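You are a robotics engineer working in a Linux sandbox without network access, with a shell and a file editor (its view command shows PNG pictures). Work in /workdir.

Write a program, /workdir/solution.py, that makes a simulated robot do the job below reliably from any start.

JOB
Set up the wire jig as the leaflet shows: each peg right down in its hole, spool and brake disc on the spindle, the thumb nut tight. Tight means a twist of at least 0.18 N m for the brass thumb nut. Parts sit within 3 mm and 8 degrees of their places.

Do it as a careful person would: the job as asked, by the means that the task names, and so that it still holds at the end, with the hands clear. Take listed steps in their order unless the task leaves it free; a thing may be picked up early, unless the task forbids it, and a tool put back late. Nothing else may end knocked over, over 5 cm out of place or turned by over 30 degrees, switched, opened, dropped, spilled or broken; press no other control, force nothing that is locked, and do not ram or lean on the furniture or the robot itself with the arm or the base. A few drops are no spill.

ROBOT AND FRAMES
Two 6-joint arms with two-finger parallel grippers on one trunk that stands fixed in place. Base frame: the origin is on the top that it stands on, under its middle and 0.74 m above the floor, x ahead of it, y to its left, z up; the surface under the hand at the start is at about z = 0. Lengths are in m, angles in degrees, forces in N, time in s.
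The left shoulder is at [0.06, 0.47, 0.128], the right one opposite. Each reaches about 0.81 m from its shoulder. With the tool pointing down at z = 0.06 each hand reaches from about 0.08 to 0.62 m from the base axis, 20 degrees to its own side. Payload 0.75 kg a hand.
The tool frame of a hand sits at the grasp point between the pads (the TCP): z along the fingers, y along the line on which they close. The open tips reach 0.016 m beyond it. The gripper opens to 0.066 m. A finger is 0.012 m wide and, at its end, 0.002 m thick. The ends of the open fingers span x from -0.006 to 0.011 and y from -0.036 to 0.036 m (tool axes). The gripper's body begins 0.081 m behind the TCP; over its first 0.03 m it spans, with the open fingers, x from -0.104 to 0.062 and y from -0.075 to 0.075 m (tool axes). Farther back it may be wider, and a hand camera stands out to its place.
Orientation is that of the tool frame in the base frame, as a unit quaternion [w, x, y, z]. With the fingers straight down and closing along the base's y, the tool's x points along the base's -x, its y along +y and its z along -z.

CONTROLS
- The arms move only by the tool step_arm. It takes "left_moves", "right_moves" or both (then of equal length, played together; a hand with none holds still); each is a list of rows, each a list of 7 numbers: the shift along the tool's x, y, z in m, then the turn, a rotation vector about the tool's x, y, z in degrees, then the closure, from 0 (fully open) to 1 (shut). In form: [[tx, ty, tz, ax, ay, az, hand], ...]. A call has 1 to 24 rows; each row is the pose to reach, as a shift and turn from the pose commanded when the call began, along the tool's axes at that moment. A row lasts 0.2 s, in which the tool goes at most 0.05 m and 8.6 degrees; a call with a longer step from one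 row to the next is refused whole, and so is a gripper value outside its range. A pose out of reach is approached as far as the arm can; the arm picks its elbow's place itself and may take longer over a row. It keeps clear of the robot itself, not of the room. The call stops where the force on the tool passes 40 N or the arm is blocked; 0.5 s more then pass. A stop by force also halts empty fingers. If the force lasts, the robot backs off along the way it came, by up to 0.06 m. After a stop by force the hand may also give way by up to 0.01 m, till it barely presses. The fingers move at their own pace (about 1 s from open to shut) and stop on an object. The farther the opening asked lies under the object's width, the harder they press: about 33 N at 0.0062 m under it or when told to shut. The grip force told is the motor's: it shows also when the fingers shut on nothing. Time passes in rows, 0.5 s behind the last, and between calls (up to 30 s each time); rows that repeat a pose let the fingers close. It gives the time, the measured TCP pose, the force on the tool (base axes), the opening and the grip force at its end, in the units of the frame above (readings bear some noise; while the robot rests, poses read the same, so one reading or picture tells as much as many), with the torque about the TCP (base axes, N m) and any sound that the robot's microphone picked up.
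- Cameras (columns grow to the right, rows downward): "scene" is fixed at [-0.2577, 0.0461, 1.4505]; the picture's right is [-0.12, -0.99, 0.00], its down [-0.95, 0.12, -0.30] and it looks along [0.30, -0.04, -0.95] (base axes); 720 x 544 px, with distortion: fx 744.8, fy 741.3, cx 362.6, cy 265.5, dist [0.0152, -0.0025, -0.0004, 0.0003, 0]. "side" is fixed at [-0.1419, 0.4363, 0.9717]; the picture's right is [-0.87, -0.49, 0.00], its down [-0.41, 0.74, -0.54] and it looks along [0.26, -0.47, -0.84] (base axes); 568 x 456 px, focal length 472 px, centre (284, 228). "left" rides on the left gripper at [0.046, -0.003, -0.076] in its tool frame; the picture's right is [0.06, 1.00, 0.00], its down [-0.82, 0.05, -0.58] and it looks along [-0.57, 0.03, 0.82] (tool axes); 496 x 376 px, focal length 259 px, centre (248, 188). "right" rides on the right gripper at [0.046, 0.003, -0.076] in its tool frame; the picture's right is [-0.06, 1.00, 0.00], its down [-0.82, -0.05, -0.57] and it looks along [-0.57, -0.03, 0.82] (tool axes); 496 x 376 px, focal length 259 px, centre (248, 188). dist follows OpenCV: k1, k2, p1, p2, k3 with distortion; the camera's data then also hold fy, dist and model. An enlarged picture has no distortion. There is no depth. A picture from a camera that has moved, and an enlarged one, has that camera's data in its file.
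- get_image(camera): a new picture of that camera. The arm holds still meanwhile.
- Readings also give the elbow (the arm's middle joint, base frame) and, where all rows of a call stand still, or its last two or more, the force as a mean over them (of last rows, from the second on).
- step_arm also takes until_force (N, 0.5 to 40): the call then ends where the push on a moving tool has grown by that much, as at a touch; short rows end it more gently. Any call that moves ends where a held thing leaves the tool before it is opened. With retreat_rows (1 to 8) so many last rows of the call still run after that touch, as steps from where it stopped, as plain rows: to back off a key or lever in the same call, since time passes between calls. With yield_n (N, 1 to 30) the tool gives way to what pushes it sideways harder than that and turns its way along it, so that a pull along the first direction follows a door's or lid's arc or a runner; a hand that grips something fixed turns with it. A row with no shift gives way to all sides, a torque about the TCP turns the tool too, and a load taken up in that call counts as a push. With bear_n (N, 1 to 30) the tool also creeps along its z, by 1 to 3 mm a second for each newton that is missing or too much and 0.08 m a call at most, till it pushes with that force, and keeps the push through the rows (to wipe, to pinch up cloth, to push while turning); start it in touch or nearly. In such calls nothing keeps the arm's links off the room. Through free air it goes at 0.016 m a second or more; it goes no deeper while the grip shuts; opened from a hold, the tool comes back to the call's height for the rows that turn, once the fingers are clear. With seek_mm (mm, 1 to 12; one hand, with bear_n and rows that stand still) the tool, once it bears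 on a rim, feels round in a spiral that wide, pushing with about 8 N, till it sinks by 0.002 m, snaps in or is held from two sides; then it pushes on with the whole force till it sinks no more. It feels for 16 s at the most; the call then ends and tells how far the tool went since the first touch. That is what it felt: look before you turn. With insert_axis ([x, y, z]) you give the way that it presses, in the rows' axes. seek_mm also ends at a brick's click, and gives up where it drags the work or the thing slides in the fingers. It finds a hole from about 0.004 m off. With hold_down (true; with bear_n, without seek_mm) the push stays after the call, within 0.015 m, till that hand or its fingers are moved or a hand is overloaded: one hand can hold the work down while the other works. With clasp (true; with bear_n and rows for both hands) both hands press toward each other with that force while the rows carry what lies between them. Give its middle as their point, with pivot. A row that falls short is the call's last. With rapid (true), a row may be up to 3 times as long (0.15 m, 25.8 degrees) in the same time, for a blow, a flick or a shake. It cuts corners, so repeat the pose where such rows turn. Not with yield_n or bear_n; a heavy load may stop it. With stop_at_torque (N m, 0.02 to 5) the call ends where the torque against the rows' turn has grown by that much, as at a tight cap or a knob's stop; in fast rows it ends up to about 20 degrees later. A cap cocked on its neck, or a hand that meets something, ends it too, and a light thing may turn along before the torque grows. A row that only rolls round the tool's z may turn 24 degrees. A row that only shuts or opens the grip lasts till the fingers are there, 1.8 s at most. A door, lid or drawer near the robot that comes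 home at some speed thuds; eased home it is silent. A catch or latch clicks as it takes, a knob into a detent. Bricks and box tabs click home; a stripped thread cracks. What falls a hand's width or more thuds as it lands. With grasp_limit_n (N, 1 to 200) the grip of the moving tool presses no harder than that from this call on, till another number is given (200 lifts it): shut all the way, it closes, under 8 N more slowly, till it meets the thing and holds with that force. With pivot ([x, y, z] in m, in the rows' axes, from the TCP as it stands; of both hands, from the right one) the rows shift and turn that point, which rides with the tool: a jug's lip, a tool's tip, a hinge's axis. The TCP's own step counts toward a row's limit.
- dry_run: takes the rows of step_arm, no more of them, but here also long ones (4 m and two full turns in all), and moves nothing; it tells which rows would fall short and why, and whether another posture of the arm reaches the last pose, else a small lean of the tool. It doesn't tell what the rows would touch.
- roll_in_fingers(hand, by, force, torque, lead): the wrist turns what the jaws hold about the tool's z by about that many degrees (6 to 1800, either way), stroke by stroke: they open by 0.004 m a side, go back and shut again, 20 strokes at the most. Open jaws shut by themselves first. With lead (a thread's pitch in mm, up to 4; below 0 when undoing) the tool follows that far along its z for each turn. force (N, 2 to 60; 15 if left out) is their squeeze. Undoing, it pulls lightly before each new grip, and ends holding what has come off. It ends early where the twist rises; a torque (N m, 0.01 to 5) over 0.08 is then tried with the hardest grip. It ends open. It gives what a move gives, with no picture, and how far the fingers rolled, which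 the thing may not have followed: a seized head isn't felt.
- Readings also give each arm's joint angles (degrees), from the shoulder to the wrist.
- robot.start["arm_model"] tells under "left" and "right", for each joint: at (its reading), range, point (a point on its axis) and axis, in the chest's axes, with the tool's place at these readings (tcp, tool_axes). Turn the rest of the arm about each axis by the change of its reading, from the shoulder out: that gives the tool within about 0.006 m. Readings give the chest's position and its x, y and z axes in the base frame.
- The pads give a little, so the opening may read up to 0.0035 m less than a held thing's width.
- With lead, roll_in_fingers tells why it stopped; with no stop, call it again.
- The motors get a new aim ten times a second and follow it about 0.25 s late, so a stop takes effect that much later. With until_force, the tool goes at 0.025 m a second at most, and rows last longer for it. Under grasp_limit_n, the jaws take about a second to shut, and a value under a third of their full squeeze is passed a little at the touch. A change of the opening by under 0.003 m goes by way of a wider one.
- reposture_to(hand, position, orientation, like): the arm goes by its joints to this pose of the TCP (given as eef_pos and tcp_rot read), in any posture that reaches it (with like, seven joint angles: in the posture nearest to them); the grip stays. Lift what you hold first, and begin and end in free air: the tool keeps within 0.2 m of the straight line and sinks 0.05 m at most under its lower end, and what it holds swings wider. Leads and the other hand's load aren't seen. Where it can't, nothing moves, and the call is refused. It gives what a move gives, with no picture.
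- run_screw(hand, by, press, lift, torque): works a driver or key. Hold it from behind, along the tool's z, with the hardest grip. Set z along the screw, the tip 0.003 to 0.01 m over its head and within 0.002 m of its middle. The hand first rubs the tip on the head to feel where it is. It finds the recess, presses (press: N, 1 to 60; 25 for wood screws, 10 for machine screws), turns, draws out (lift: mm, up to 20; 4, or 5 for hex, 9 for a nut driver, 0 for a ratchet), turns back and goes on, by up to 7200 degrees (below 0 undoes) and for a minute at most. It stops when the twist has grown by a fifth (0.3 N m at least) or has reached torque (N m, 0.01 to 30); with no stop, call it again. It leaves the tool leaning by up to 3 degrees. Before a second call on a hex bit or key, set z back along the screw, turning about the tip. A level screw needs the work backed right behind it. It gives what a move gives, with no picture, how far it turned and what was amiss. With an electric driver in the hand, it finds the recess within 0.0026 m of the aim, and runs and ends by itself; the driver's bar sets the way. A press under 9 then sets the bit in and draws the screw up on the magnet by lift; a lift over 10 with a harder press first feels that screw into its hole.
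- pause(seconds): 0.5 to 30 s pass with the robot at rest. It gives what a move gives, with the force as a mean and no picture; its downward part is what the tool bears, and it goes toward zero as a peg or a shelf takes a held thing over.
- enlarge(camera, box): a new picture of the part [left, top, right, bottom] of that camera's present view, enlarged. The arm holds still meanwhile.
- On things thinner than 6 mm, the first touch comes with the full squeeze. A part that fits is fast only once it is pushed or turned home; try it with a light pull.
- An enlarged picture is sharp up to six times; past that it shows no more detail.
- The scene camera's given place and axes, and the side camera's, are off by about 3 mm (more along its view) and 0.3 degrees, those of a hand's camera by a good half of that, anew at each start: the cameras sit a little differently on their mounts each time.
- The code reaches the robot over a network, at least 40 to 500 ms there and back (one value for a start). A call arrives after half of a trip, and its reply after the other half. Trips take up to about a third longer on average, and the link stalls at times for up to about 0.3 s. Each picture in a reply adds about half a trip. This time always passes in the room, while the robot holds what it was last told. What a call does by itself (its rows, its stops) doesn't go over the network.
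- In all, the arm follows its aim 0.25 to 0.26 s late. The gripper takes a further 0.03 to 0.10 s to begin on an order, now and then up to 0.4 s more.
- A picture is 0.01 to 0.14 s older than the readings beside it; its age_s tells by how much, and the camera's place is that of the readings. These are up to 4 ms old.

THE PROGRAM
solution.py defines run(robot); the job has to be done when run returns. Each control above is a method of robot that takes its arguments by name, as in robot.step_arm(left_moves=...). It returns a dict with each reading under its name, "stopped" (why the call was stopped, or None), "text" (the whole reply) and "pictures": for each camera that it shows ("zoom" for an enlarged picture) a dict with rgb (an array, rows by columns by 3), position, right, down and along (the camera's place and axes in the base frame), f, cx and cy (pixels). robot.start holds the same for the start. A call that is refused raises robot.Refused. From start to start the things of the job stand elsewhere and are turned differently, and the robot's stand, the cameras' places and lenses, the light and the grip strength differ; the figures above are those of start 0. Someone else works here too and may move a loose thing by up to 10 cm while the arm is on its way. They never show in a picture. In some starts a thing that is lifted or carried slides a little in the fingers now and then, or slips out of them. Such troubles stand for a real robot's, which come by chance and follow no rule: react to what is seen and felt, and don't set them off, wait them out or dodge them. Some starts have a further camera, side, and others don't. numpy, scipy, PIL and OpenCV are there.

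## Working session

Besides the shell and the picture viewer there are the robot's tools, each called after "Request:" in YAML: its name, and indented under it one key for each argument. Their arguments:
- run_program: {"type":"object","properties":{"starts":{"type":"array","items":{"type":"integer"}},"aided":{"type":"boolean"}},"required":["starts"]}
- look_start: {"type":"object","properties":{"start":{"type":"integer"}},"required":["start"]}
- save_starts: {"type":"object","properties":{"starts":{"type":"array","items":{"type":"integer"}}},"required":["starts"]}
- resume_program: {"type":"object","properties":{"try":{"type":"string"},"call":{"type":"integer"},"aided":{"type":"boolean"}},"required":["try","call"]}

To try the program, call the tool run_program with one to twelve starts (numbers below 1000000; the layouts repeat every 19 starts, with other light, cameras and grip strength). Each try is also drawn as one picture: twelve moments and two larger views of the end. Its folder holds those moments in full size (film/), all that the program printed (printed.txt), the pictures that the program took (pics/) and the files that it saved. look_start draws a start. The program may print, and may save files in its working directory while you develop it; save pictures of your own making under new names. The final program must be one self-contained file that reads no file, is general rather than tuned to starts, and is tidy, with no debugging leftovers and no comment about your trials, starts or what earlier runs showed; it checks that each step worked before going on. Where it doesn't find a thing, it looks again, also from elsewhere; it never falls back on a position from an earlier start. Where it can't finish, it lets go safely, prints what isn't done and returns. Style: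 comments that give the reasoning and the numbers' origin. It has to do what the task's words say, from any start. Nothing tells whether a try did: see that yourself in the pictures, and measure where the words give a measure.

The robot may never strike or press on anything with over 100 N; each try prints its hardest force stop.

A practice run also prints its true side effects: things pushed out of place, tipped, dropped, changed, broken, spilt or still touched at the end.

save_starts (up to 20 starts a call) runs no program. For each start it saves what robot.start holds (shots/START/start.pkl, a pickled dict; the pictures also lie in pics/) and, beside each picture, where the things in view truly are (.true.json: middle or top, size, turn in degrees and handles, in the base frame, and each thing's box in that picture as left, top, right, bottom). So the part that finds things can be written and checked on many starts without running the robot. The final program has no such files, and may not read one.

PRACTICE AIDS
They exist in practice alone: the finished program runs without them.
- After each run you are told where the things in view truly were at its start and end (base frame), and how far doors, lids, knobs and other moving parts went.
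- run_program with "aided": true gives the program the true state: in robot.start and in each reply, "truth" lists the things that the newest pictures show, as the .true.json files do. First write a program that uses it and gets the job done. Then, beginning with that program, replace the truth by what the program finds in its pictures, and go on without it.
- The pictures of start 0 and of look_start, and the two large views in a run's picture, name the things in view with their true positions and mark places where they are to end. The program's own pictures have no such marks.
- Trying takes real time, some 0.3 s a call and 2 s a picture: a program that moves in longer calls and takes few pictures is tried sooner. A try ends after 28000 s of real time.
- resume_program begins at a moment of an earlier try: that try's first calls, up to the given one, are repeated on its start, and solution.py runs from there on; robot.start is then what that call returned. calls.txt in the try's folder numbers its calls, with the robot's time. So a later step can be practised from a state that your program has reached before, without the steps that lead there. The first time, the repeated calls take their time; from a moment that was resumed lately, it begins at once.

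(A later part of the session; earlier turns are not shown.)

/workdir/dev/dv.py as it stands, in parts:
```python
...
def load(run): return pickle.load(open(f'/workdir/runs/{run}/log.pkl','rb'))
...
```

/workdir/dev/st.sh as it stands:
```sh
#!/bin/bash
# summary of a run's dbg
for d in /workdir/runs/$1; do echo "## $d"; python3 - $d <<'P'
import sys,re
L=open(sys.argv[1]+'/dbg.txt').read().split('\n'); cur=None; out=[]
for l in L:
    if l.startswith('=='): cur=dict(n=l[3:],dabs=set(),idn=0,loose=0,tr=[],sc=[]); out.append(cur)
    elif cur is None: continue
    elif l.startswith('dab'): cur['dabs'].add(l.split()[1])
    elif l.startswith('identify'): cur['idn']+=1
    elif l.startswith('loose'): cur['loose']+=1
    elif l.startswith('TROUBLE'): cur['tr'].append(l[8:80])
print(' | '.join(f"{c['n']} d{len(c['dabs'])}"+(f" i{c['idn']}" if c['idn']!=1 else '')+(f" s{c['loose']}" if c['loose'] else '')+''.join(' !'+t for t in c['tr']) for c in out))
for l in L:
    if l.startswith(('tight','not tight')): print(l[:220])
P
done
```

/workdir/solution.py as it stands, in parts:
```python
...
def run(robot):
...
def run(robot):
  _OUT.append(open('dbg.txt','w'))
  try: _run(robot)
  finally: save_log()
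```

Request:
run_program:
  starts: [191,192,193,194,196,198,200,201,202,203,204,205]

```text
start 191: the program ran to its end; ended at 673 s after 506 calls; force stops 0; side effects: none; picture: runs/020_start191/film.png
truly, at the start (base frame, m): large black peg middle [0.134, 0.288, 0.025], turned -69.0 degrees; large black peg middle [0.217, 0.213, 0.025], turned -69.0 degrees; medium red peg middle [0.105, 0.223, 0.025], turned -69.0 degrees; medium red peg middle [0.18, 0.306, 0.025], turned -69.0 degrees; medium red peg middle [0.17, 0.194, 0.025], turned -69.0 degrees; small white peg middle [0.087, 0.269, 0.025], turned -69.0 degrees; small white peg middle [0.198, 0.259, 0.025], turned -69.0 degrees; small white peg middle [0.123, 0.176, 0.025], turned -69.0 degrees; small white peg middle [0.152, 0.241, 0.025], turned -69.0 degrees; jig wire spool middle [0.061, -0.322, 0.013], turned 29.0 degrees; brake disc middle [0.253, -0.23, 0.005], turned 168.0 degrees; brass thumb nut middle [0.326, -0.271, 0.007], turned 61.0 degrees; brass wire spool middle [0.53, -0.545, 0.013], turned -90.0 degrees; copper wire spool middle [0.56, -0.465, 0.013], turned -90.0 degrees; peg block middle [0.152, 0.241, 0.011], turned -69.0 degrees
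truly, at the end (base frame, m): large black peg middle [0.257, 0.017, 0.03], turned -54.0 degrees; large black peg middle [0.257, -0.047, 0.03], turned -84.0 degrees; medium red peg middle [0.225, 0.049, 0.03], turned -68.0 degrees; medium red peg middle [0.225, -0.079, 0.03], turned -84.0 degrees; medium red peg middle [0.161, -0.015, 0.03], turned -69.0 degrees; small white peg middle [0.289, -0.015, 0.03], turned -40.0 degrees; small white peg middle [0.225, -0.015, 0.03], turned -84.0 degrees; small white peg middle [0.193, -0.047, 0.03], turned -69.0 degrees; small white peg middle [0.193, 0.017, 0.03], turned -69.0 degrees; jig wire spool middle [0.225, -0.143, 0.031], turned -1.0 degrees; brake disc middle [0.225, -0.143, 0.049], turned 168.0 degrees; brass thumb nut middle [0.225, -0.143, 0.061], turned 55.0 degrees; peg block middle [0.153, 0.24, 0.011], turned -69.0 degrees; brass wire spool middle [0.53, -0.545, 0.013], turned -90.0 degrees; copper wire spool middle [0.56, -0.465, 0.013], turned -90.0 degrees
All parts are seen in their places, and the thumb nut is tight.

start 192: the program ran to its end; ended at 747 s after 549 calls; force stops 0; side effects: none; picture: runs/020_start192/film.png
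truly, at the start (base frame, m): large black peg middle [0.212, 0.263, 0.025], turned -55.0 degrees; large black peg middle [0.31, 0.21, 0.025], turned -55.0 degrees; medium red peg middle [0.199, 0.194, 0.025], turned -55.0 degrees; medium red peg middle [0.253, 0.292, 0.025], turned -55.0 degrees; medium red peg middle [0.269, 0.181, 0.025], turned -55.0 degrees; small white peg middle [0.171, 0.235, 0.025], turned -55.0 degrees; small white peg middle [0.281, 0.251, 0.025], turned -55.0 degrees; small white peg middle [0.228, 0.153, 0.025], turned -55.0 degrees; small white peg middle [0.24, 0.222, 0.025], turned -55.0 degrees; jig wire spool middle [0.138, -0.297, 0.013], turned 58.0 degrees; brake disc middle [0.311, -0.248, 0.005], turned -176.0 degrees; brass thumb nut middle [0.294, -0.355, 0.007], turned 155.0 degrees; brass wire spool middle [0.63, -0.545, 0.013], turned -90.0 degrees; peg block middle [0.24, 0.222, 0.011], turned -55.0 degrees; copper wire spool middle [0.66, -0.465, 0.013], turned -90.0 degrees
truly, at the end (base frame, m): large black peg middle [0.357, 0.017, 0.03], turned -55.0 degrees; large black peg middle [0.357, -0.047, 0.03], turned -68.0 degrees; medium red peg middle [0.261, -0.015, 0.03], turned -52.0 degrees; medium red peg middle [0.325, 0.049, 0.03], turned -71.0 degrees; medium red peg middle [0.325, -0.079, 0.03], turned -54.0 degrees; small white peg middle [0.293, -0.047, 0.03], turned -56.0 degrees; small white peg middle [0.325, -0.015, 0.03], turned -71.0 degrees; small white peg middle [0.293, 0.017, 0.03], turned -55.0 degrees; small white peg middle [0.389, -0.015, 0.03], turned -54.0 degrees; jig wire spool middle [0.325, -0.143, 0.031], turned 30.0 degrees; brake disc middle [0.325, -0.143, 0.049], turned -176.0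 degrees; brass thumb nut middle [0.325, -0.143, 0.061], turned 153.0 degrees; peg block middle [0.241, 0.222, 0.011], turned -55.0 degrees
All parts are seen in their places, and the thumb nut is tight.

start 193: the program ran to its end; ended at 825 s after 571 calls; force stops 0; side effects: none; picture: runs/020_start193/film.png
truly, at the start (base frame, m): large black peg middle [0.329, 0.305, 0.025], turned -78.0 degrees; large black peg middle [0.398, 0.217, 0.025], turned -78.0 degrees; medium red peg middle [0.29, 0.246, 0.025], turned -78.0 degrees; medium red peg middle [0.378, 0.315, 0.025], turned -78.0 degrees; medium red peg middle [0.35, 0.207, 0.025], turned -78.0 degrees; small white peg middle [0.28, 0.294, 0.025], turned -78.0 degrees; small white peg middle [0.388, 0.266, 0.025], turned -78.0 degrees; small white peg middle [0.322, 0.139, 0.006], turned 11.0 degrees; small white peg middle [0.339, 0.256, 0.025], turned -78.0 degrees; jig wire spool middle [0.198, -0.316, 0.013], turned 34.0 degrees; brake disc middle [0.368, -0.321, 0.005], turned 31.0 degrees; brass thumb nut middle [0.208, -0.432, 0.007], turned -78.0 degrees; leaflet middle [0.543, -0.059, 0.133], turned -90.0 degrees; peg block middle [0.339, 0.256, 0.011], turned -78.0 degrees
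truly, at the end (base frame, m): large black peg middle [0.307, -0.047, 0.03], turned -108.0 degrees; large black peg middle [0.307, 0.017, 0.03], turned -108.0 degrees; medium red peg middle [0.211, -0.015, 0.03], turned -106.0 degrees; medium red peg middle [0.275, -0.079, 0.03], turned -123.0 degrees; medium red peg middle [0.275, 0.049, 0.03], turned -93.0 degrees; small white peg middle [0.243, -0.047, 0.03], turned -108.0 degrees; small white peg middle [0.275, -0.015, 0.03], turned -108.0 degrees; small white peg middle [0.339, -0.015, 0.03], turned 98.0 degrees; small white peg middle [0.243, 0.017, 0.03], turned -108.0 degrees; jig wire spool middle [0.275, -0.143, 0.031], turned 49.0 degrees; brake disc middle [0.276, -0.143, 0.049], turned 61.0 degrees; brass thumb nut middle [0.275, -0.143, 0.061], turned -59.0 degrees; peg block middle [0.339, 0.255, 0.011], turned -78.0 degrees; brass wire spool middle [0.58, -0.545, 0.013], turned -90.0 degrees; copper wire spool middle [0.61, -0.465, 0.013], turned -90.0 degrees
All parts are seen in their places, and the thumb nut is tight.

start 194: the program ran to its end; ended at 747 s after 541 calls; force stops 0; side effects: none; picture: runs/020_start194/film.png
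truly, at the start (base frame, m): large black peg middle [0.204, 0.292, 0.025], turned -121.0 degrees; large black peg middle [0.196, 0.181, 0.025], turned -121.0 degrees; medium red peg middle [0.135, 0.274, 0.025], turned -121.0 degrees; medium red peg middle [0.247, 0.267, 0.025], turned -121.0 degrees; medium red peg middle [0.153, 0.206, 0.025], turned -121.0 degrees; small white peg middle [0.161, 0.317, 0.025], turned -121.0 degrees; small white peg middle [0.221, 0.224, 0.025], turned -121.0 degrees; small white peg middle [0.11, 0.231, 0.025], turned -121.0 degrees; small white peg middle [0.178, 0.249, 0.025], turned -121.0 degrees; jig wire spool middle [0.254, -0.267, 0.013], turned -134.0 degrees; brake disc middle [0.373, -0.217, 0.005], turned 152.0 degrees; brass thumb nut middle [0.451, -0.396, 0.007], turned -131.0 degrees; leaflet middle [0.534, -0.067, 0.133], turned -91.0 degrees; peg block middle [0.178, 0.249, 0.011], turned -121.0 degrees
truly, at the end (base frame, m): large black peg middle [0.307, -0.047, 0.03], turned -135.0 degrees; large black peg middle [0.307, 0.017, 0.03], turned -121.0 degrees; medium red peg middle [0.275, -0.079, 0.03], turned -120.0 degrees; medium red peg middle [0.275, 0.049, 0.03], turned -137.0 degrees; medium red peg middle [0.211, -0.015, 0.03], turned -121.0 degrees; small white peg middle [0.243, -0.047, 0.03], turned -136.0 degrees; small white peg middle [0.339, -0.015, 0.03], turned -121.0 degrees; small white peg middle [0.275, -0.015, 0.03], turned -105.0 degrees; small white peg middle [0.243, 0.017, 0.03], turned -136.0 degrees; jig wire spool middle [0.275, -0.143, 0.031], turned -119.0 degrees; brake disc middle [0.275, -0.143, 0.049], turned 170.0 degrees; brass thumb nut middle [0.275, -0.143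, 0.061], turned -104.0 degrees; peg block middle [0.178, 0.249, 0.011], turned -121.0 degrees; brass wire spool middle [0.58, -0.545, 0.013], turned -90.0 degrees; copper wire spool middle [0.61, -0.465, 0.013], turned -90.0 degrees
All parts are seen in their places, and the thumb nut is tight.

start 196: the program ran to its end; ended at 708 s after 523 calls; force stops 0; side effects: none; picture: runs/020_start196/film.png
truly, at the start (base frame, m): large black peg middle [0.308, 0.407, 0.025], turned -87.0 degrees; large black peg middle [0.363, 0.31, 0.025], turned -87.0 degrees; medium red peg middle [0.261, 0.355, 0.025], turned -87.0 degrees; medium red peg middle [0.358, 0.41, 0.025], turned -87.0 degrees; medium red peg middle [0.313, 0.307, 0.025], turned -87.0 degrees; small white peg middle [0.258, 0.405, 0.025], turned -87.0 degrees; small white peg middle [0.361, 0.36, 0.025], turned -87.0 degrees; small white peg middle [0.263, 0.305, 0.025], turned -87.0 degrees; small white peg middle [0.311, 0.357, 0.025], turned -87.0 degrees; jig wire spool middle [0.172, -0.123, 0.013], turned 13.0 degrees; brake disc middle [0.323, -0.167, 0.005], turned -175.0 degrees; brass thumb nut middle [0.215, -0.211, 0.007], turned -152.0 degrees; brass wire spool middle [0.53, -0.445, 0.013], turned -90.0 degrees; copper wire spool middle [0.56, -0.365, 0.013], turned -90.0 degrees; peg block middle [0.311, 0.357, 0.011], turned -87.0 degrees; stepped side panel middle [0.355, -0.823, 0.106], turned -90.0 degrees
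truly, at the end (base frame, m): large black peg middle [0.257, 0.117, 0.03], turned -132.0 degrees; large black peg middle [0.257, 0.053, 0.03], turned -117.0 degrees; medium red peg middle [0.161, 0.085, 0.03], turned -134.0 degrees; medium red peg middle [0.225, 0.149, 0.03], turned -141.0 degrees; medium red peg middle [0.225, 0.021, 0.03], turned -137.0 degrees; small white peg middle [0.193, 0.117, 0.03], turned -147.0 degrees; small white peg middle [0.193, 0.053, 0.03], turned -147.0 degrees; small white peg middle [0.225, 0.085, 0.03], turned -102.0 degrees; small white peg middle [0.289, 0.085, 0.03], turned -117.0 degrees; jig wire spool middle [0.225, -0.043, 0.031], turned 13.0 degrees; brake disc middle [0.225, -0.043, 0.049], turned -150.0 degrees; brass thumb nut middle [0.225, -0.043, 0.061], turned -157.0 degrees; peg block middle [0.31, 0.357, 0.011], turned -87.0 degrees; brass wire spool middle [0.53, -0.445, 0.013], turned -90.0 degrees; white earring card middle [0.141, -0.793, 0.039], turned -90.0 degrees; copper wire spool middle [0.56, -0.365, 0.013], turned -90.0 degrees
All parts are seen in their places, and the thumb nut is tight.

start 198: the program ran to its end; ended at 664 s after 514 calls; force stops 0; side effects: none; picture: runs/020_start198/film.png
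truly, at the start (base frame, m): large black peg middle [0.308, 0.343, 0.025], turned -118.0 degrees; large black peg middle [0.306, 0.231, 0.025], turned -118.0 degrees; medium red peg middle [0.241, 0.322, 0.025], turned -118.0 degrees; medium red peg middle [0.353, 0.319, 0.025], turned -118.0 degrees; medium red peg middle [0.262, 0.254, 0.025], turned -118.0 degrees; small white peg middle [0.264, 0.366, 0.025], turned -118.0 degrees; small white peg middle [0.329, 0.275, 0.025], turned -118.0 degrees; small white peg middle [0.217, 0.278, 0.025], turned -118.0 degrees; small white peg middle [0.285, 0.299, 0.025], turned -118.0 degrees; jig wire spool middle [0.345, -0.213, 0.013], turned -112.0 degrees; brake disc middle [0.439, -0.269, 0.005], turned -95.0 degrees; brass thumb nut middle [0.431, -0.332, 0.007], turned 69.0 degrees; brass wire spool middle [0.63, -0.495, 0.013], turned -90.0 degrees; copper wire spool middle [0.66, -0.415, 0.013], turned -90.0 degrees; peg block middle [0.285, 0.299, 0.011], turned -118.0 degrees; black earring card middle [0.321, -0.843, 0.039], turned -90.0 degrees
truly, at the end (base frame, m): large black peg middle [0.357, 0.003, 0.03], turned -148.0 degrees; large black peg middle [0.357, 0.067, 0.03], turned -134.0 degrees; medium red peg middle [0.261, 0.035, 0.03], turned -133.0 degrees; medium red peg middle [0.325, -0.029, 0.03], turned -148.0 degrees; medium red peg middle [0.325, 0.099, 0.03], turned -133.0 degrees; small white peg middle [0.293, 0.003, 0.03], turned -148.0 degrees; small white peg middle [0.293, 0.067, 0.03], turned -148.0 degrees; small white peg middle [0.389, 0.035, 0.03], turned -134.0 degrees; small white peg middle [0.325, 0.035, 0.03], turned -148.0 degrees; jig wire spool middle [0.325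, -0.093, 0.031], turned -98.0 degrees; brake disc middle [0.325, -0.093, 0.049], turned -35.0 degrees; brass thumb nut middle [0.325, -0.093, 0.061], turned 91.0 degrees; peg block middle [0.286, 0.298, 0.011], turned -118.0 degrees; white earring card middle [0.241, -0.843, 0.039], turned -90.0 degrees; brown earring card middle [0.281, -0.843, 0.039], turned -90.0 degrees; black earring card middle [0.321, -0.843, 0.039], turned -90.0 degrees
All parts are seen in their places, and the thumb nut is tight.

start 200: the program ran to its end; ended at 886 s after 555 calls; force stops 0; side effects: none; picture: runs/020_start200/film.png
truly, at the start (base frame, m): large black peg middle [0.331, 0.316, 0.025], turned -96.0 degrees; large black peg middle [0.37, 0.212, 0.025], turned -96.0 degrees; medium red peg middle [0.276, 0.272, 0.025], turned -96.0 degrees; medium red peg middle [0.381, 0.311, 0.025], turned -96.0 degrees; medium red peg middle [0.321, 0.217, 0.025], turned -96.0 degrees; small white peg middle [0.281, 0.322, 0.025], turned -96.0 degrees; small white peg middle [0.376, 0.261, 0.025], turned -96.0 degrees; small white peg middle [0.271, 0.222, 0.025], turned -96.0 degrees; small white peg middle [0.326, 0.267, 0.025], turned -96.0 degrees; jig wire spool middle [0.091, -0.24, 0.013], turned 116.0 degrees; brake disc middle [0.418, -0.274, 0.005], turned 119.0 degrees; brass thumb nut middle [0.303, -0.366, 0.007], turned 162.0 degrees; peg block middle [0.326, 0.267, 0.011], turned -96.0 degrees; brass wire spool middle [0.58, -0.545, 0.013], turned -90.0 degrees; copper wire spool middle [0.61, -0.465, 0.013], turned -90.0 degrees; leaflet middle [0.549, 0.039, 0.133], turned -96.0 degrees
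truly, at the end (base frame, m): large black peg middle [0.307, -0.047, 0.03], turned -127.0 degrees; large black peg middle [0.307, 0.017, 0.03], turned -111.0 degrees; medium red peg middle [0.211, -0.015, 0.03], turned -126.0 degrees; medium red peg middle [0.275, -0.079, 0.03], turned -141.0 degrees; medium red peg middle [0.275, 0.049, 0.03], turned -111.0 degrees; small white peg middle [0.275, -0.015, 0.03], turned -126.0 degrees; small white peg middle [0.339, -0.015, 0.03], turned -128.0 degrees; small white peg middle [0.243, 0.017, 0.03], turned -111.0 degrees; small white peg middle [0.243, -0.047, 0.03], turned -141.0 degrees; jig wire spool middle [0.275, -0.143, 0.031], turned 102.0 degrees; brake disc middle [0.275, -0.143, 0.049], turned 142.0 degrees; brass thumb nut middle [0.275, -0.143, 0.061], turned 174.0 degrees; peg block middle [0.326, 0.265, 0.011], turned -96.0 degrees; brass wire spool middle [0.58, -0.545, 0.013], turned -90.0 degrees; copper wire spool middle [0.61, -0.465, 0.013], turned -90.0 degrees
Trouble: the fingers didn't shut on the brake disc.
All parts are seen in their places, and the thumb nut is tight.

start 201: the program ran to its end; ended at 641 s after 526 calls; force stops 0; side effects: none; picture: runs/020_start201/film.png
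truly, at the start (base frame, m): large black peg middle [0.328, 0.331, 0.025], turned -104.0 degrees; large black peg middle [0.351, 0.221, 0.025], turned -104.0 degrees; medium red peg middle [0.267, 0.295, 0.025], turned -104.0 degrees; medium red peg middle [0.376, 0.318, 0.025], turned -104.0 degrees; medium red peg middle [0.303, 0.234, 0.025], turned -104.0 degrees; small white peg middle [0.28, 0.343, 0.025], turned -104.0 degrees; small white peg middle [0.364, 0.27, 0.025], turned -104.0 degrees; small white peg middle [0.255, 0.246, 0.025], turned -104.0 degrees; small white peg middle [0.316, 0.282, 0.025], turned -104.0 degrees; jig wire spool middle [0.117, -0.165, 0.013], turned -97.0 degrees; brake disc middle [0.288, -0.238, 0.005], turned -57.0 degrees; brass thumb nut middle [0.194, -0.308, 0.007], turned -162.0 degrees; brass wire spool middle [0.53, -0.495, 0.013], turned -90.0 degrees; copper wire spool middle [0.56, -0.415, 0.013], turned -90.0 degrees; peg block middle [0.316, 0.282, 0.011], turned -104.0 degrees; stepped side panel middle [0.355, -0.873, 0.106], turned -90.0 degrees
truly, at the end (base frame, m): large black peg middle [0.257, 0.003, 0.03], turned -150.0 degrees; large black peg middle [0.257, 0.067, 0.03], turned -119.0 degrees; medium red peg middle [0.161, 0.035, 0.03], turned -134.0 degrees; medium red peg middle [0.225, -0.029, 0.03], turned -150.0 degrees; medium red peg middle [0.225, 0.099, 0.03], turned -120.0 degrees; small white peg middle [0.193, 0.067, 0.03], turned -150.0 degrees; small white peg middle [0.289, 0.035, 0.03], turned -134.0 degrees; small white peg middle [0.225, 0.035, 0.03], turned -134.0 degrees; small white peg middle [0.193, 0.003, 0.03], turned -149.0 degrees; jig wire spool middle [0.225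, -0.093, 0.031], turned -111.0 degrees; brake disc middle [0.225, -0.093, 0.049], turned -42.0 degrees; brass thumb nut middle [0.225, -0.093, 0.061], turned -166.0 degrees; peg block middle [0.315, 0.282, 0.011], turned -105.0 degrees; brass wire spool middle [0.53, -0.495, 0.013], turned -90.0 degrees; copper wire spool middle [0.56, -0.415, 0.013], turned -90.0 degrees; black earring card middle [0.221, -0.843, 0.039], turned -90.0 degrees
All parts are seen in their places, and the thumb nut is tight.

start 202: the program ran to its end; ended at 804 s after 519 calls; force stops 0; side effects: none; picture: runs/020_start202/film.png
truly, at the start (base frame, m): large black peg middle [0.327, 0.226, 0.025], turned -96.0 degrees; large black peg middle [0.366, 0.121, 0.025], turned -96.0 degrees; medium red peg middle [0.272, 0.182, 0.025], turned -96.0 degrees; medium red peg middle [0.376, 0.221, 0.025], turned -96.0 degrees; medium red peg middle [0.316, 0.127, 0.025], turned -96.0 degrees; small white peg middle [0.277, 0.232, 0.025], turned -96.0 degrees; small white peg middle [0.371, 0.171, 0.025], turned -96.0 degrees; small white peg middle [0.266, 0.132, 0.025], turned -96.0 degrees; small white peg middle [0.321, 0.176, 0.025], turned -96.0 degrees; jig wire spool middle [0.173, -0.315, 0.013], turned -64.0 degrees; brake disc middle [0.268, -0.317, 0.005], turned 180.0 degrees; brass thumb nut middle [0.281, -0.251, 0.007], turned -94.0 degrees; leaflet middle [0.487, -0.147, 0.133], turned -84.0 degrees; peg block middle [0.321, 0.176, 0.011], turned -96.0 degrees
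truly, at the end (base frame, m): large black peg middle [0.257, 0.017, 0.03], turned -111.0 degrees; large black peg middle [0.257, -0.047, 0.03], turned -97.0 degrees; medium red peg middle [0.225, 0.049, 0.03], turned -111.0 degrees; medium red peg middle [0.225, -0.079, 0.03], turned -127.0 degrees; medium red peg middle [0.161, -0.015, 0.03], turned -111.0 degrees; small white peg middle [0.225, -0.015, 0.03], turned -126.0 degrees; small white peg middle [0.289, -0.015, 0.03], turned -124.0 degrees; small white peg middle [0.193, -0.047, 0.03], turned -112.0 degrees; small white peg middle [0.193, 0.017, 0.03], turned -120.0 degrees; jig wire spool middle [0.225, -0.143, 0.031], turned -64.0 degrees; brake disc middle [0.225, -0.143, 0.049], turned -150.0 degrees; brass thumb nut middle [0.225, -0.143, 0.061], turned -99.0 degrees; brass wire spool middle [0.53, -0.545, 0.013], turned -90.0 degrees; peg block middle [0.32, 0.176, 0.011], turned -96.0 degrees; copper wire spool middle [0.56, -0.465, 0.013], turned -90.0 degrees; leaflet middle [0.487, -0.147, 0.133], turned -84.0 degrees
All parts are seen in their places, and the thumb nut is tight.

start 203: the program ran to its end; ended at 669 s after 505 calls; force stops 0; side effects: none; picture: runs/020_start203/film.png
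truly, at the start (base frame, m): large black peg middle [0.216, 0.268, 0.025], turned -88.0 degrees; large black peg middle [0.27, 0.17, 0.025], turned -88.0 degrees; medium red peg middle [0.168, 0.217, 0.025], turned -88.0 degrees; medium red peg middle [0.266, 0.27, 0.025], turned -88.0 degrees; medium red peg middle [0.22, 0.169, 0.025], turned -88.0 degrees; small white peg middle [0.166, 0.267, 0.025], turned -88.0 degrees; small white peg middle [0.268, 0.22, 0.025], turned -88.0 degrees; small white peg middle [0.17, 0.167, 0.025], turned -88.0 degrees; small white peg middle [0.218, 0.218, 0.025], turned -88.0 degrees; jig wire spool middle [0.109, -0.211, 0.013], turned 26.0 degrees; brake disc middle [0.344, -0.273, 0.005], turned -96.0 degrees; brass thumb nut middle [0.388, -0.358, 0.007], turned 58.0 degrees; leaflet middle [0.535, 0.068, 0.133], turned -77.0 degrees; peg block middle [0.218, 0.218, 0.011], turned -88.0 degrees
truly, at the end (base frame, m): large black peg middle [0.357, -0.047, 0.03], turned -103.0 degrees; large black peg middle [0.357, 0.017, 0.03], turned -88.0 degrees; medium red peg middle [0.325, 0.049, 0.03], turned -88.0 degrees; medium red peg middle [0.325, -0.079, 0.03], turned -103.0 degrees; medium red peg middle [0.261, -0.015, 0.03], turned -87.0 degrees; small white peg middle [0.293, -0.047, 0.03], turned -88.0 degrees; small white peg middle [0.293, 0.017, 0.03], turned -103.0 degrees; small white peg middle [0.325, -0.015, 0.03], turned -73.0 degrees; small white peg middle [0.389, -0.015, 0.03], turned -88.0 degrees; jig wire spool middle [0.325, -0.143, 0.031], turned -5.0 degrees; brake disc middle [0.325, -0.143, 0.049], turned -81.0 degrees; brass thumb nut middle [0.325, -0.143, 0.061], turned 69.0 degrees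; peg block middle [0.218, 0.218, 0.011], turned -88.0 degrees
All parts are seen in their places, and the thumb nut is tight.

start 204: the program ran to its end; ended at 705 s after 533 calls; force stops 0; side effects: none; picture: runs/020_start204/film.png
truly, at the start (base frame, m): large black peg middle [0.147, 0.326, 0.025], turned -71.0 degrees; large black peg middle [0.227, 0.247, 0.025], turned -71.0 degrees; medium red peg middle [0.116, 0.262, 0.025], turned -71.0 degrees; medium red peg middle [0.195, 0.342, 0.025], turned -71.0 degrees; medium red peg middle [0.179, 0.231, 0.025], turned -71.0 degrees; small white peg middle [0.1, 0.31, 0.025], turned -71.0 degrees; small white peg middle [0.211, 0.294, 0.025], turned -71.0 degrees; small white peg middle [0.132, 0.215, 0.025], turned -71.0 degrees; small white peg middle [0.163, 0.278, 0.025], turned -71.0 degrees; jig wire spool middle [0.112, -0.267, 0.013], turned -90.0 degrees; brake disc middle [0.337, -0.284, 0.005], turned -75.0 degrees; brass thumb nut middle [0.24, -0.27, 0.007], turned -70.0 degrees; brass wire spool middle [0.48, -0.495, 0.013], turned -90.0 degrees; copper wire spool middle [0.51, -0.415, 0.013], turned -90.0 degrees; peg block middle [0.163, 0.278, 0.011], turned -71.0 degrees; leaflet middle [0.405, 0.035, 0.133], turned -87.0 degrees
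truly, at the end (base frame, m): large black peg middle [0.207, 0.067, 0.03], turned -86.0 degrees; large black peg middle [0.207, 0.003, 0.03], turned -84.0 degrees; medium red peg middle [0.111, 0.035, 0.03], turned -85.0 degrees; medium red peg middle [0.175, -0.029, 0.03], turned -101.0 degrees; medium red peg middle [0.175, 0.099, 0.03], turned -87.0 degrees; small white peg middle [0.239, 0.035, 0.03], turned -72.0 degrees; small white peg middle [0.143, 0.067, 0.03], turned -102.0 degrees; small white peg middle [0.143, 0.003, 0.03], turned -71.0 degrees; small white peg middle [0.175, 0.035, 0.03], turned -86.0 degrees; jig wire spool middle [0.175, -0.093, 0.031], turned -90.0 degrees; brake disc middle [0.175, -0.093, 0.049], turned -30.0 degrees; brass thumb nut middle [0.175, -0.093, 0.061], turned -59.0 degrees; peg block middle [0.163, 0.277, 0.011], turned -71.0 degrees; brass wire spool middle [0.48, -0.495, 0.013], turned -90.0 degrees; copper wire spool middle [0.51, -0.415, 0.013], turned -90.0 degrees
All parts are seen in their places, and the thumb nut is tight.

start 205: the program ran to its end; ended at 735 s after 603 calls; force stops 0; side effects: none; picture: runs/020_start205/film.png
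truly, at the start (base frame, m): large black peg middle [0.405, 0.35, 0.025], turned -74.0 degrees; large black peg middle [0.481, 0.268, 0.025], turned -74.0 degrees; medium red peg middle [0.371, 0.288, 0.025], turned -74.0 degrees; medium red peg middle [0.453, 0.364, 0.025], turned -74.0 degrees; medium red peg middle [0.433, 0.254, 0.025], turned -74.0 degrees; small white peg middle [0.357, 0.336, 0.025], turned -74.0 degrees; small white peg middle [0.467, 0.316, 0.025], turned -74.0 degrees; small white peg middle [0.385, 0.24, 0.025], turned -74.0 degrees; small white peg middle [0.419, 0.302, 0.025], turned -74.0 degrees; jig wire spool middle [0.274, -0.169, 0.013], turned -24.0 degrees; brake disc middle [0.449, -0.131, 0.005], turned -94.0 degrees; brass thumb nut middle [0.474, -0.333, 0.007], turned 38.0 degrees; brass wire spool middle [0.63, -0.445, 0.013], turned -90.0 degrees; copper wire spool middle [0.66, -0.365, 0.013], turned -90.0 degrees; peg block middle [0.419, 0.302, 0.011], turned -74.0 degrees; panel block middle [0.455, -0.85, 0.009], turned -90.0 degrees
truly, at the end (base frame, m): large black peg middle [0.357, 0.117, 0.03], turned -104.0 degrees; large black peg middle [0.357, 0.053, 0.03], turned -89.0 degrees; medium red peg middle [0.261, 0.085, 0.03], turned -104.0 degrees; medium red peg middle [0.325, 0.149, 0.03], turned -104.0 degrees; medium red peg middle [0.325, 0.021, 0.03], turned -104.0 degrees; small white peg middle [0.293, 0.053, 0.03], turned -104.0 degrees; small white peg middle [0.293, 0.117, 0.03], turned -118.0 degrees; small white peg middle [0.389, 0.085, 0.03], turned -89.0 degrees; small white peg middle [0.325, 0.085, 0.03], turned -103.0 degrees; jig wire spool middle [0.325, -0.043, 0.031], turned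 -24.0 degrees; brake disc middle [0.325, -0.043, 0.049], turned -78.0 degrees; brass thumb nut middle [0.325, -0.043, 0.061], turned 55.0 degrees; peg block middle [0.418, 0.302, 0.011], turned -74.0 degrees; black earring card middle [0.321, -0.793, 0.039], turned -90.0 degrees
Trouble: the right arm was stopped: stopped in row 2 (right hand): the held thing left the tool; the commanded pose is now the measured one.
All parts are seen in their places, and the thumb nut is tight.
```

```bash
cd /workdir; cp solution.py good_020.py
cd dev; ./st.sh '020*' | cut -c1-700
```

```text
## /workdir/runs/020_start191
black peg 0 11.20 d1 | black peg 0 85.50 d1 | red peg 0 119.00 d1 | red peg 0 151.70 d1 | red peg 0 184.60 d1 | white peg 0 217.50 d2 | white peg 0 253.20 d1 | white peg 0 285.70 d1 | white peg 0 318.50 d1 | spool 0 353.70 d1 | brake disc 0 421.40 d1 | thumb nut 0 454.80 d1
tight [0.   0.22 0.32 0.3  0.26 0.06 0.11 0.12 0.16 0.11 0.24 0.17 0.23 0.18 0.31 0.38]
## /workdir/runs/020_start192
black peg 0 12.20 d1 | black peg 0 85.60 d1 | red peg 0 121.50 d1 | red peg 0 155.40 d1 | red peg 0 189.60 d1 | white peg 0 223.90 d1 | white peg 0 257.90 d1 | white peg 0 293.10 d2 | white peg 0 330.10 d1 | spool 0 367.30 d1 i2 s1 | brake disc 0 468.50 d1 | thumb nut 0 501.50 d1
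tight [0.   0.09 0.1  0.14 0.22 0.18 0.23 0.21 0.38 0.24 0.27 0.27 0.18 0.01 0.06 0.08 0.13 0.18 0.24 0.16]
## /workdir/runs/020_start193
black peg 0 14.50 d1 | black peg 0 91.40 d1 | red peg 0 128.90 d3 | red peg 0 171.90 d1 | red peg 0 207.50 d1 | white peg 0 246.70 d4 | white peg 0 296.40 d2 | white peg 0 335.40 d1 | white peg 0 376.60 d1 i2 | spool 0 489.70 d1 | brake disc 0 529.70 d1 | thumb nut 0 566.40 d1
tight [ 0.    0.14  0.11  0.18  0.2   0.32  0.24  0.07  0.02  0.09  0.03  0.15  0.08  0.15  0.16  0.3  -0.05  0.07  0.03  0.02]
## /workdir/runs/020_start194
black peg 0 13.40 d1 | black peg 0 86.90 d2 | red peg 0 128.20 d2 | red peg 0 165.80 d1 | red peg 0 199.60 d1 | white peg 0 236.20 d1 | white peg 0 271.20 d1 | white peg 0 311.40 d1 | white peg 0 346.80 d1 | spool 0 381.50 d1 | brake disc 0 451.00 d1 i2 s1 | thumb nut 0 507.80 d1
tight [0.   0.2  0.21 0.25 0.28 0.11 0.21 0.05 0.13 0.16 0.18 0.16 0.2  0.17 0.2 ]
## /workdir/runs/020_start196
black peg 0 11.60 d1 | black peg 0 84.70 d1 | red peg 0 117.90 d1 | red peg 0 152.40 d1 | red peg 0 188.90 d1 | white peg 0 222.80 d1 | white peg 0 262.20 d1 | white peg 0 297.50 d1 | white peg 0 332.60 d1 | spool 0 367.10 d1 | brake disc 0 440.70 d1 | thumb nut 0 477.40 d1
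tight [0.   0.15 0.11 0.12 0.14 0.16 0.22 0.26 0.33 0.35]
## /workdir/runs/020_start198
black peg 0 11.60 d1 | black peg 0 78.80 d2 | red peg 0 116.00 d1 | red peg 0 149.40 d1 | red peg 0 182.80 d1 | white peg 0 216.50 d2 | white peg 0 251.80 d3 | white peg 0 289.60 d1 | white peg 0 322.60 d1 | spool 0 355.90 d1 | brake disc 0 419.70 d1 | thumb nut 0 453.20 d1
tight [0.   0.15 0.1  0.11 0.15 0.04 0.13 0.12 0.24 0.23 0.3  0.34 0.34]
## /workdir/runs/020_start200
black peg 0 12.30 d1 | black peg 0 98.10 d1 | red peg 0 139.20 d1 | red peg 0 181.00 d1 | red peg 0 220.50 d1 | white peg 0 265.90 d1 | white peg 0 307.60 d3 | white peg 0 354.70 d1 | white peg 0 398.40 d2 | spool 0 443.40 d1 | brake disc 0 522.10 d0 !the fingers didn't shut on the brake disc | brake disc 1 550.20 d1 i2 s1 | thumb nut 0 624.10 d1
tight [0.   0.22 0.15 0.16 0.07 0.17 0.09 0.06 0.09 0.09 0.16 0.2  0.27 0.31 0.32 0.37]
## /workdir/runs/020_start201
black peg 0 11.40 d1 | black peg 0 75.80 d2 | red peg 0 109.80 d1 | red peg 0 141.70 d1 | red peg 0 171.20 d2 | white peg 0 205.70 d2 | white peg 0 241.30 d1 | white peg 0 275.60 d1 | white peg 0 306.60 d1 | spool 0 337.00 d1 | brake disc 0 398.90 d1 | thumb nut 0 432.70 d1
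tight [ 0.    0.19  0.2   0.19 -0.01  0.11  0.14  0.18  0.2   0.23  0.35  0.3 ]
## /workdir/runs/020_start202
black peg 0 14.90 d1 | black peg 0 98.10 d1 | red peg 0 137.40 d2 | red peg 0 181.00 d1 | red peg 0 221.50 d2 | white peg 0 269.40 d1 | white peg 0 312.70 d3 | white peg 0 358.40 d2 | white peg 0 402.50 d1 | spool 0 444.30 d1 | brake disc 0 520.70 d1 | thumb nut 0 561.10 d1
tight [0.   0.15 0.14 0.25 0.32 0.33]
## /workdir/runs/020_start203
black peg 0 13.90 d1 | black peg 0 84.50 d1 | red peg 0 119.10 d1 | red peg 0 152.30 d1 | red peg 0 185.40 d1 | white peg 0 222.00 d1 | white peg 0 255.40 d1 | white peg 0 290.70 d1 | white peg 0 323.60 d1 | spool 0 358.20 d1 | brake disc 0 426.20 d1 | thumb nut 0 458.70 d1
tight [0.   0.23 0.25 0.26 0.28 0.34 0.36]
## /workdir/runs/020_start204
black peg 0 11.60 d1 | black peg 0 84.40 d1 | red peg 0 117.10 d1 | red peg 0 149.50 d1 | red peg 0 179.50 d1 | white peg 0 216.40 d1 i2 s1 | white peg 0 271.50 d1 | white peg 0 303.60 d1 | white peg 0 335.70 d1 i2 s1 | spool 0 395.50 d1 | brake disc 0 459.60 d1 | thumb nut 0 494.20 d1
tight [0.   0.1  0.14 0.12 0.19 0.25 0.22 0.3  0.27 0.34 0.33]
## /workdir/runs/020_start205
black peg 0 11.90 d1 | black peg 0 78.80 d1 | red peg 0 110.70 d1 | red peg 0 142.10 d1 | red peg 0 175.00 d1 | white peg 0 209.70 d2 | white peg 0 249.70 d6 | white peg 0 298.20 d1 | white peg 0 331.80 d2 | spool 0 367.60 d1 | brake disc 0 426.90 d1 | thumb nut 0 459.10 d1 !the right arm was stopped: stopped in row 2 (right hand): the held thing | thumb nut 1 612.10 d0 i0
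not tight [ 0.    0.1   0.13 -0.1  -0.08 -0.07 -0.01 -0.01  0.12  0.1 ]
tight [0.   0.28 0.29 0.26 0.24 0.21 0.16 0.13 0.15 0.13 0.08 0.04 0.06 0.07 0.15 0.19 0.26 0.28 0.26 0.22]
```

```bash
cd /workdir/dev; sed -n '/== thumb nut 0/,$p' ../runs/020_start205/dbg.txt | grep -v "^sight\|^seated\|^plan" | cut -c1-170 | head -50; echo; sed -n '/== brake disc 0/,/== thumb/p' ../runs/020_start200/dbg.txt | grep -v "^sight\|^block" | cut -c1-170 | head -20; python3 - <<'E'
import json,glob
f=glob.glob('/workdir/shots/0/pics/*scene*.true.json')[0]
d=json.load(open(f))
for t in (d if isinstance(d,list) else d.get('things',d)):
    if 'nut' in str(t): print(t)
E
```

```text
== thumb nut 0 459.10
identify thumb nut [0.5  0.32 0.5  0.2  0.2  0.16 0.13 0.25 0.16 0.14 0.22] [-0.63 -1.09  0.  ]
refit 0.53 [-0.18 -0.    0.  ]
at grasp [0.27 0.89 0.84]
hold 0.55 [ 0.43  0.05 -0.91] -0.25 26.90
dab 0 [0. 0.] [-0.12 -0.4  -7.24] [1.3, 3.8, 7.7]
push [0.09 0.01 1.77] [3.5, 5.0, 6.3]
push [0.34 0.64 1.25] [-1.1, -1.0, 12.7]
hold 0.57 [ 1.47  0.03 -0.75] 0.52 26.60
twist -0.11 [-1.2, -4.1, 12.9]
stroke False 7.00 [-2.02 -1.47 -2.52] 26.90 0.11 -159.23 155.77
twist 0.04 [0.6, -0.6, 2.8]
stroke False 5.91 [0.74 0.51 0.62] 26.90 0.05 -159.23 155.77
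twist 0.04 [2.2, 4.8, 6.8]
stroke False 4.81 [-1.04 -0.99 -0.22] 26.20 0.11 -159.23 155.77
twist -0.01 [-2.9, -3.2, 3.2]
stroke False 3.72 [0.31 0.09 1.76] 26.90 0.08 -159.23 155.77
twist 0.05 [1.7, 1.2, 5.1]
stroke False 2.63 [-1.09 -1.12  1.51] 26.20 0.06 -159.23 155.77
twist 0.08 [-3.7, -5.3, 2.8]
stroke False 1.53 [-0.66 -0.23 -1.66] 26.90 0.06 -159.23 155.77
twist 0.06 [2.8, 3.6, 6.5]
stroke False 0.44 [ 0.42  0.7  -0.56] 26.60 0.09 -159.23 155.77
slip stop stopped in row 11 (right hand): the torque grew by the amount asked; t 52.72 23.40
TROUBLE the right arm was stopped: stopped in row 2 (right hand): the held thing left the tool; the commanded pose is now the measured one
== thumb nut 1 612.10
refit 0.50 [-0.2  -0.49  0.  ]
at grasp [0.6  0.46 0.5 ]
slip stop stopped in row 3 (right hand): the torque grew by the amount asked; th 30.99 25.50
stroke True 0.74 [-3.79 -3.18 -4.2 ] 26.20 0.09 -159.37 155.63
not tight [ 0.    0.1   0.13 -0.1  -0.08 -0.07 -0.01 -0.01  0.12  0.1 ]
stroke False 0.74 [-0.61 -0.27 -2.8 ] 26.20 -0.01 -159.37 155.63
slip stop stopped in row 2 (right hand): the torque grew by the amount asked; th -152.61 24.50
stroke True 0.00 [1.8  1.65 1.2 ] 26.60 0.09 -159.37 155.63
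tight [0.   0.28 0.29 0.26 0.24 0.21 0.16 0.13 0.15 0.13 0.08 0.04 0.06 0.07 0.15 0.19 0.26 0.28 0.26 0.22]

== brake disc 0 522.10
identify brake disc [0.53 0.53 0.28 0.24 0.08 0.12 0.17 0.2  0.1  0.13] [-1.65 -0.02  0.  ]
plan left brake disc 9.00 None
plan right brake disc 0.39 -0.00
refit 0.71 [ 0.39 -0.14  0.  ]
at grasp [0.47 0.25 0.72]
TROUBLE the fingers didn't shut on the brake disc
== brake disc 1 550.20
seated brake disc 0.02 [-0.42 -0.3  -0.38] 0.04 [ 0.57 -0.11  2.11] True 554.10
seated brake disc 0.09 [-0.75 -0.19 -0.97] 0.05 [ 0.42 -0.02  1.14] True 560.50
identify brake disc [0. 0. 0. 0. 0. 0. 0. 0. 0. 0.] [2.51 2.09 0.  ]
loose thu0.72(311,-363,1) bra0.60(336,-304,1) spa0.42(619,-461,1) spa0.39(589,-541,1)
identify brake disc [0.64] [ 0.74 -0.1   0.  ]
plan left brake disc 9.00 None
plan right brake disc 0.39 -0.00
refit 0.76 [-0.63  0.56  0.  ]
at grasp [ 0.76  0.55 -0.86]
hold 0.67 [-1.29 -0.14  1.14] -0.62 34.40
dab 0 [0. 0.] [ 0.63 -0.24 -6.64] [0.6, 1.3, 3.2]
push [-0.01  0.49 -0.24] [-1.5, -0.8, 7.6]
{'name': 'brass thumb nut', 'centre': [0.122, -0.251, 0.007], 'size': [0.028, 0.028, 0.014], 'yaw': 94.0, 'tilt': 0, 'foot_top_z': [0.0, 0.014], 'box': [480, 275, 495, 290]}
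```

```bash
cd /workdir; sed -n '/^def run(robot)/,$p' runs/018_start38/solution.py; cat runs/018_start38/printed.txt | cut -c1-200 | head -40
```

```text
def run(robot):
    out=open('dbg.txt','w')
    def rep(t,r):
        g=robot.get_image(camera='right'); n=[x for x in (g['truth']['things'] if isinstance(g['truth'],dict) else g['truth']) if 'nut' in x['name']]
        ex=' | '.join(l for l in r['text'].split('\n') if not l.startswith(('left_','right_','chest','time','truth')))[:90]
        print(t,'q6',r['right_joint angles'][-1],'nut',n and (n[0]['yaw'],n[0]['centre'][2]),'tz',r['right_ft_torque'][2],'w',r['right_grip_width'],'g',r['right_finger_force'],r['right_eef_pos'][:2],ex,file=out,flush=True)
        return r
    def roll(a,c,n=1,**o): return robot.step_arm(right_moves=[[0,0,0,0,0,a*min(k+1,n)/n,c] for k in range(n+2)],**o)
    rep('start',roll(0,1))
    prev=None
    for k in range(28):
        r=rep('light',roll(10,1))
        if r['right_ft_torque'][2]>.28 or r['stopped']: break
    roll(0,.3); rep('open',roll(-60,.3,3)); rep('hard',roll(0,1,grasp_limit_n=200))
    for k in range(30):
        r=rep('hard',roll(2,1))
        if r['stopped']: break
```

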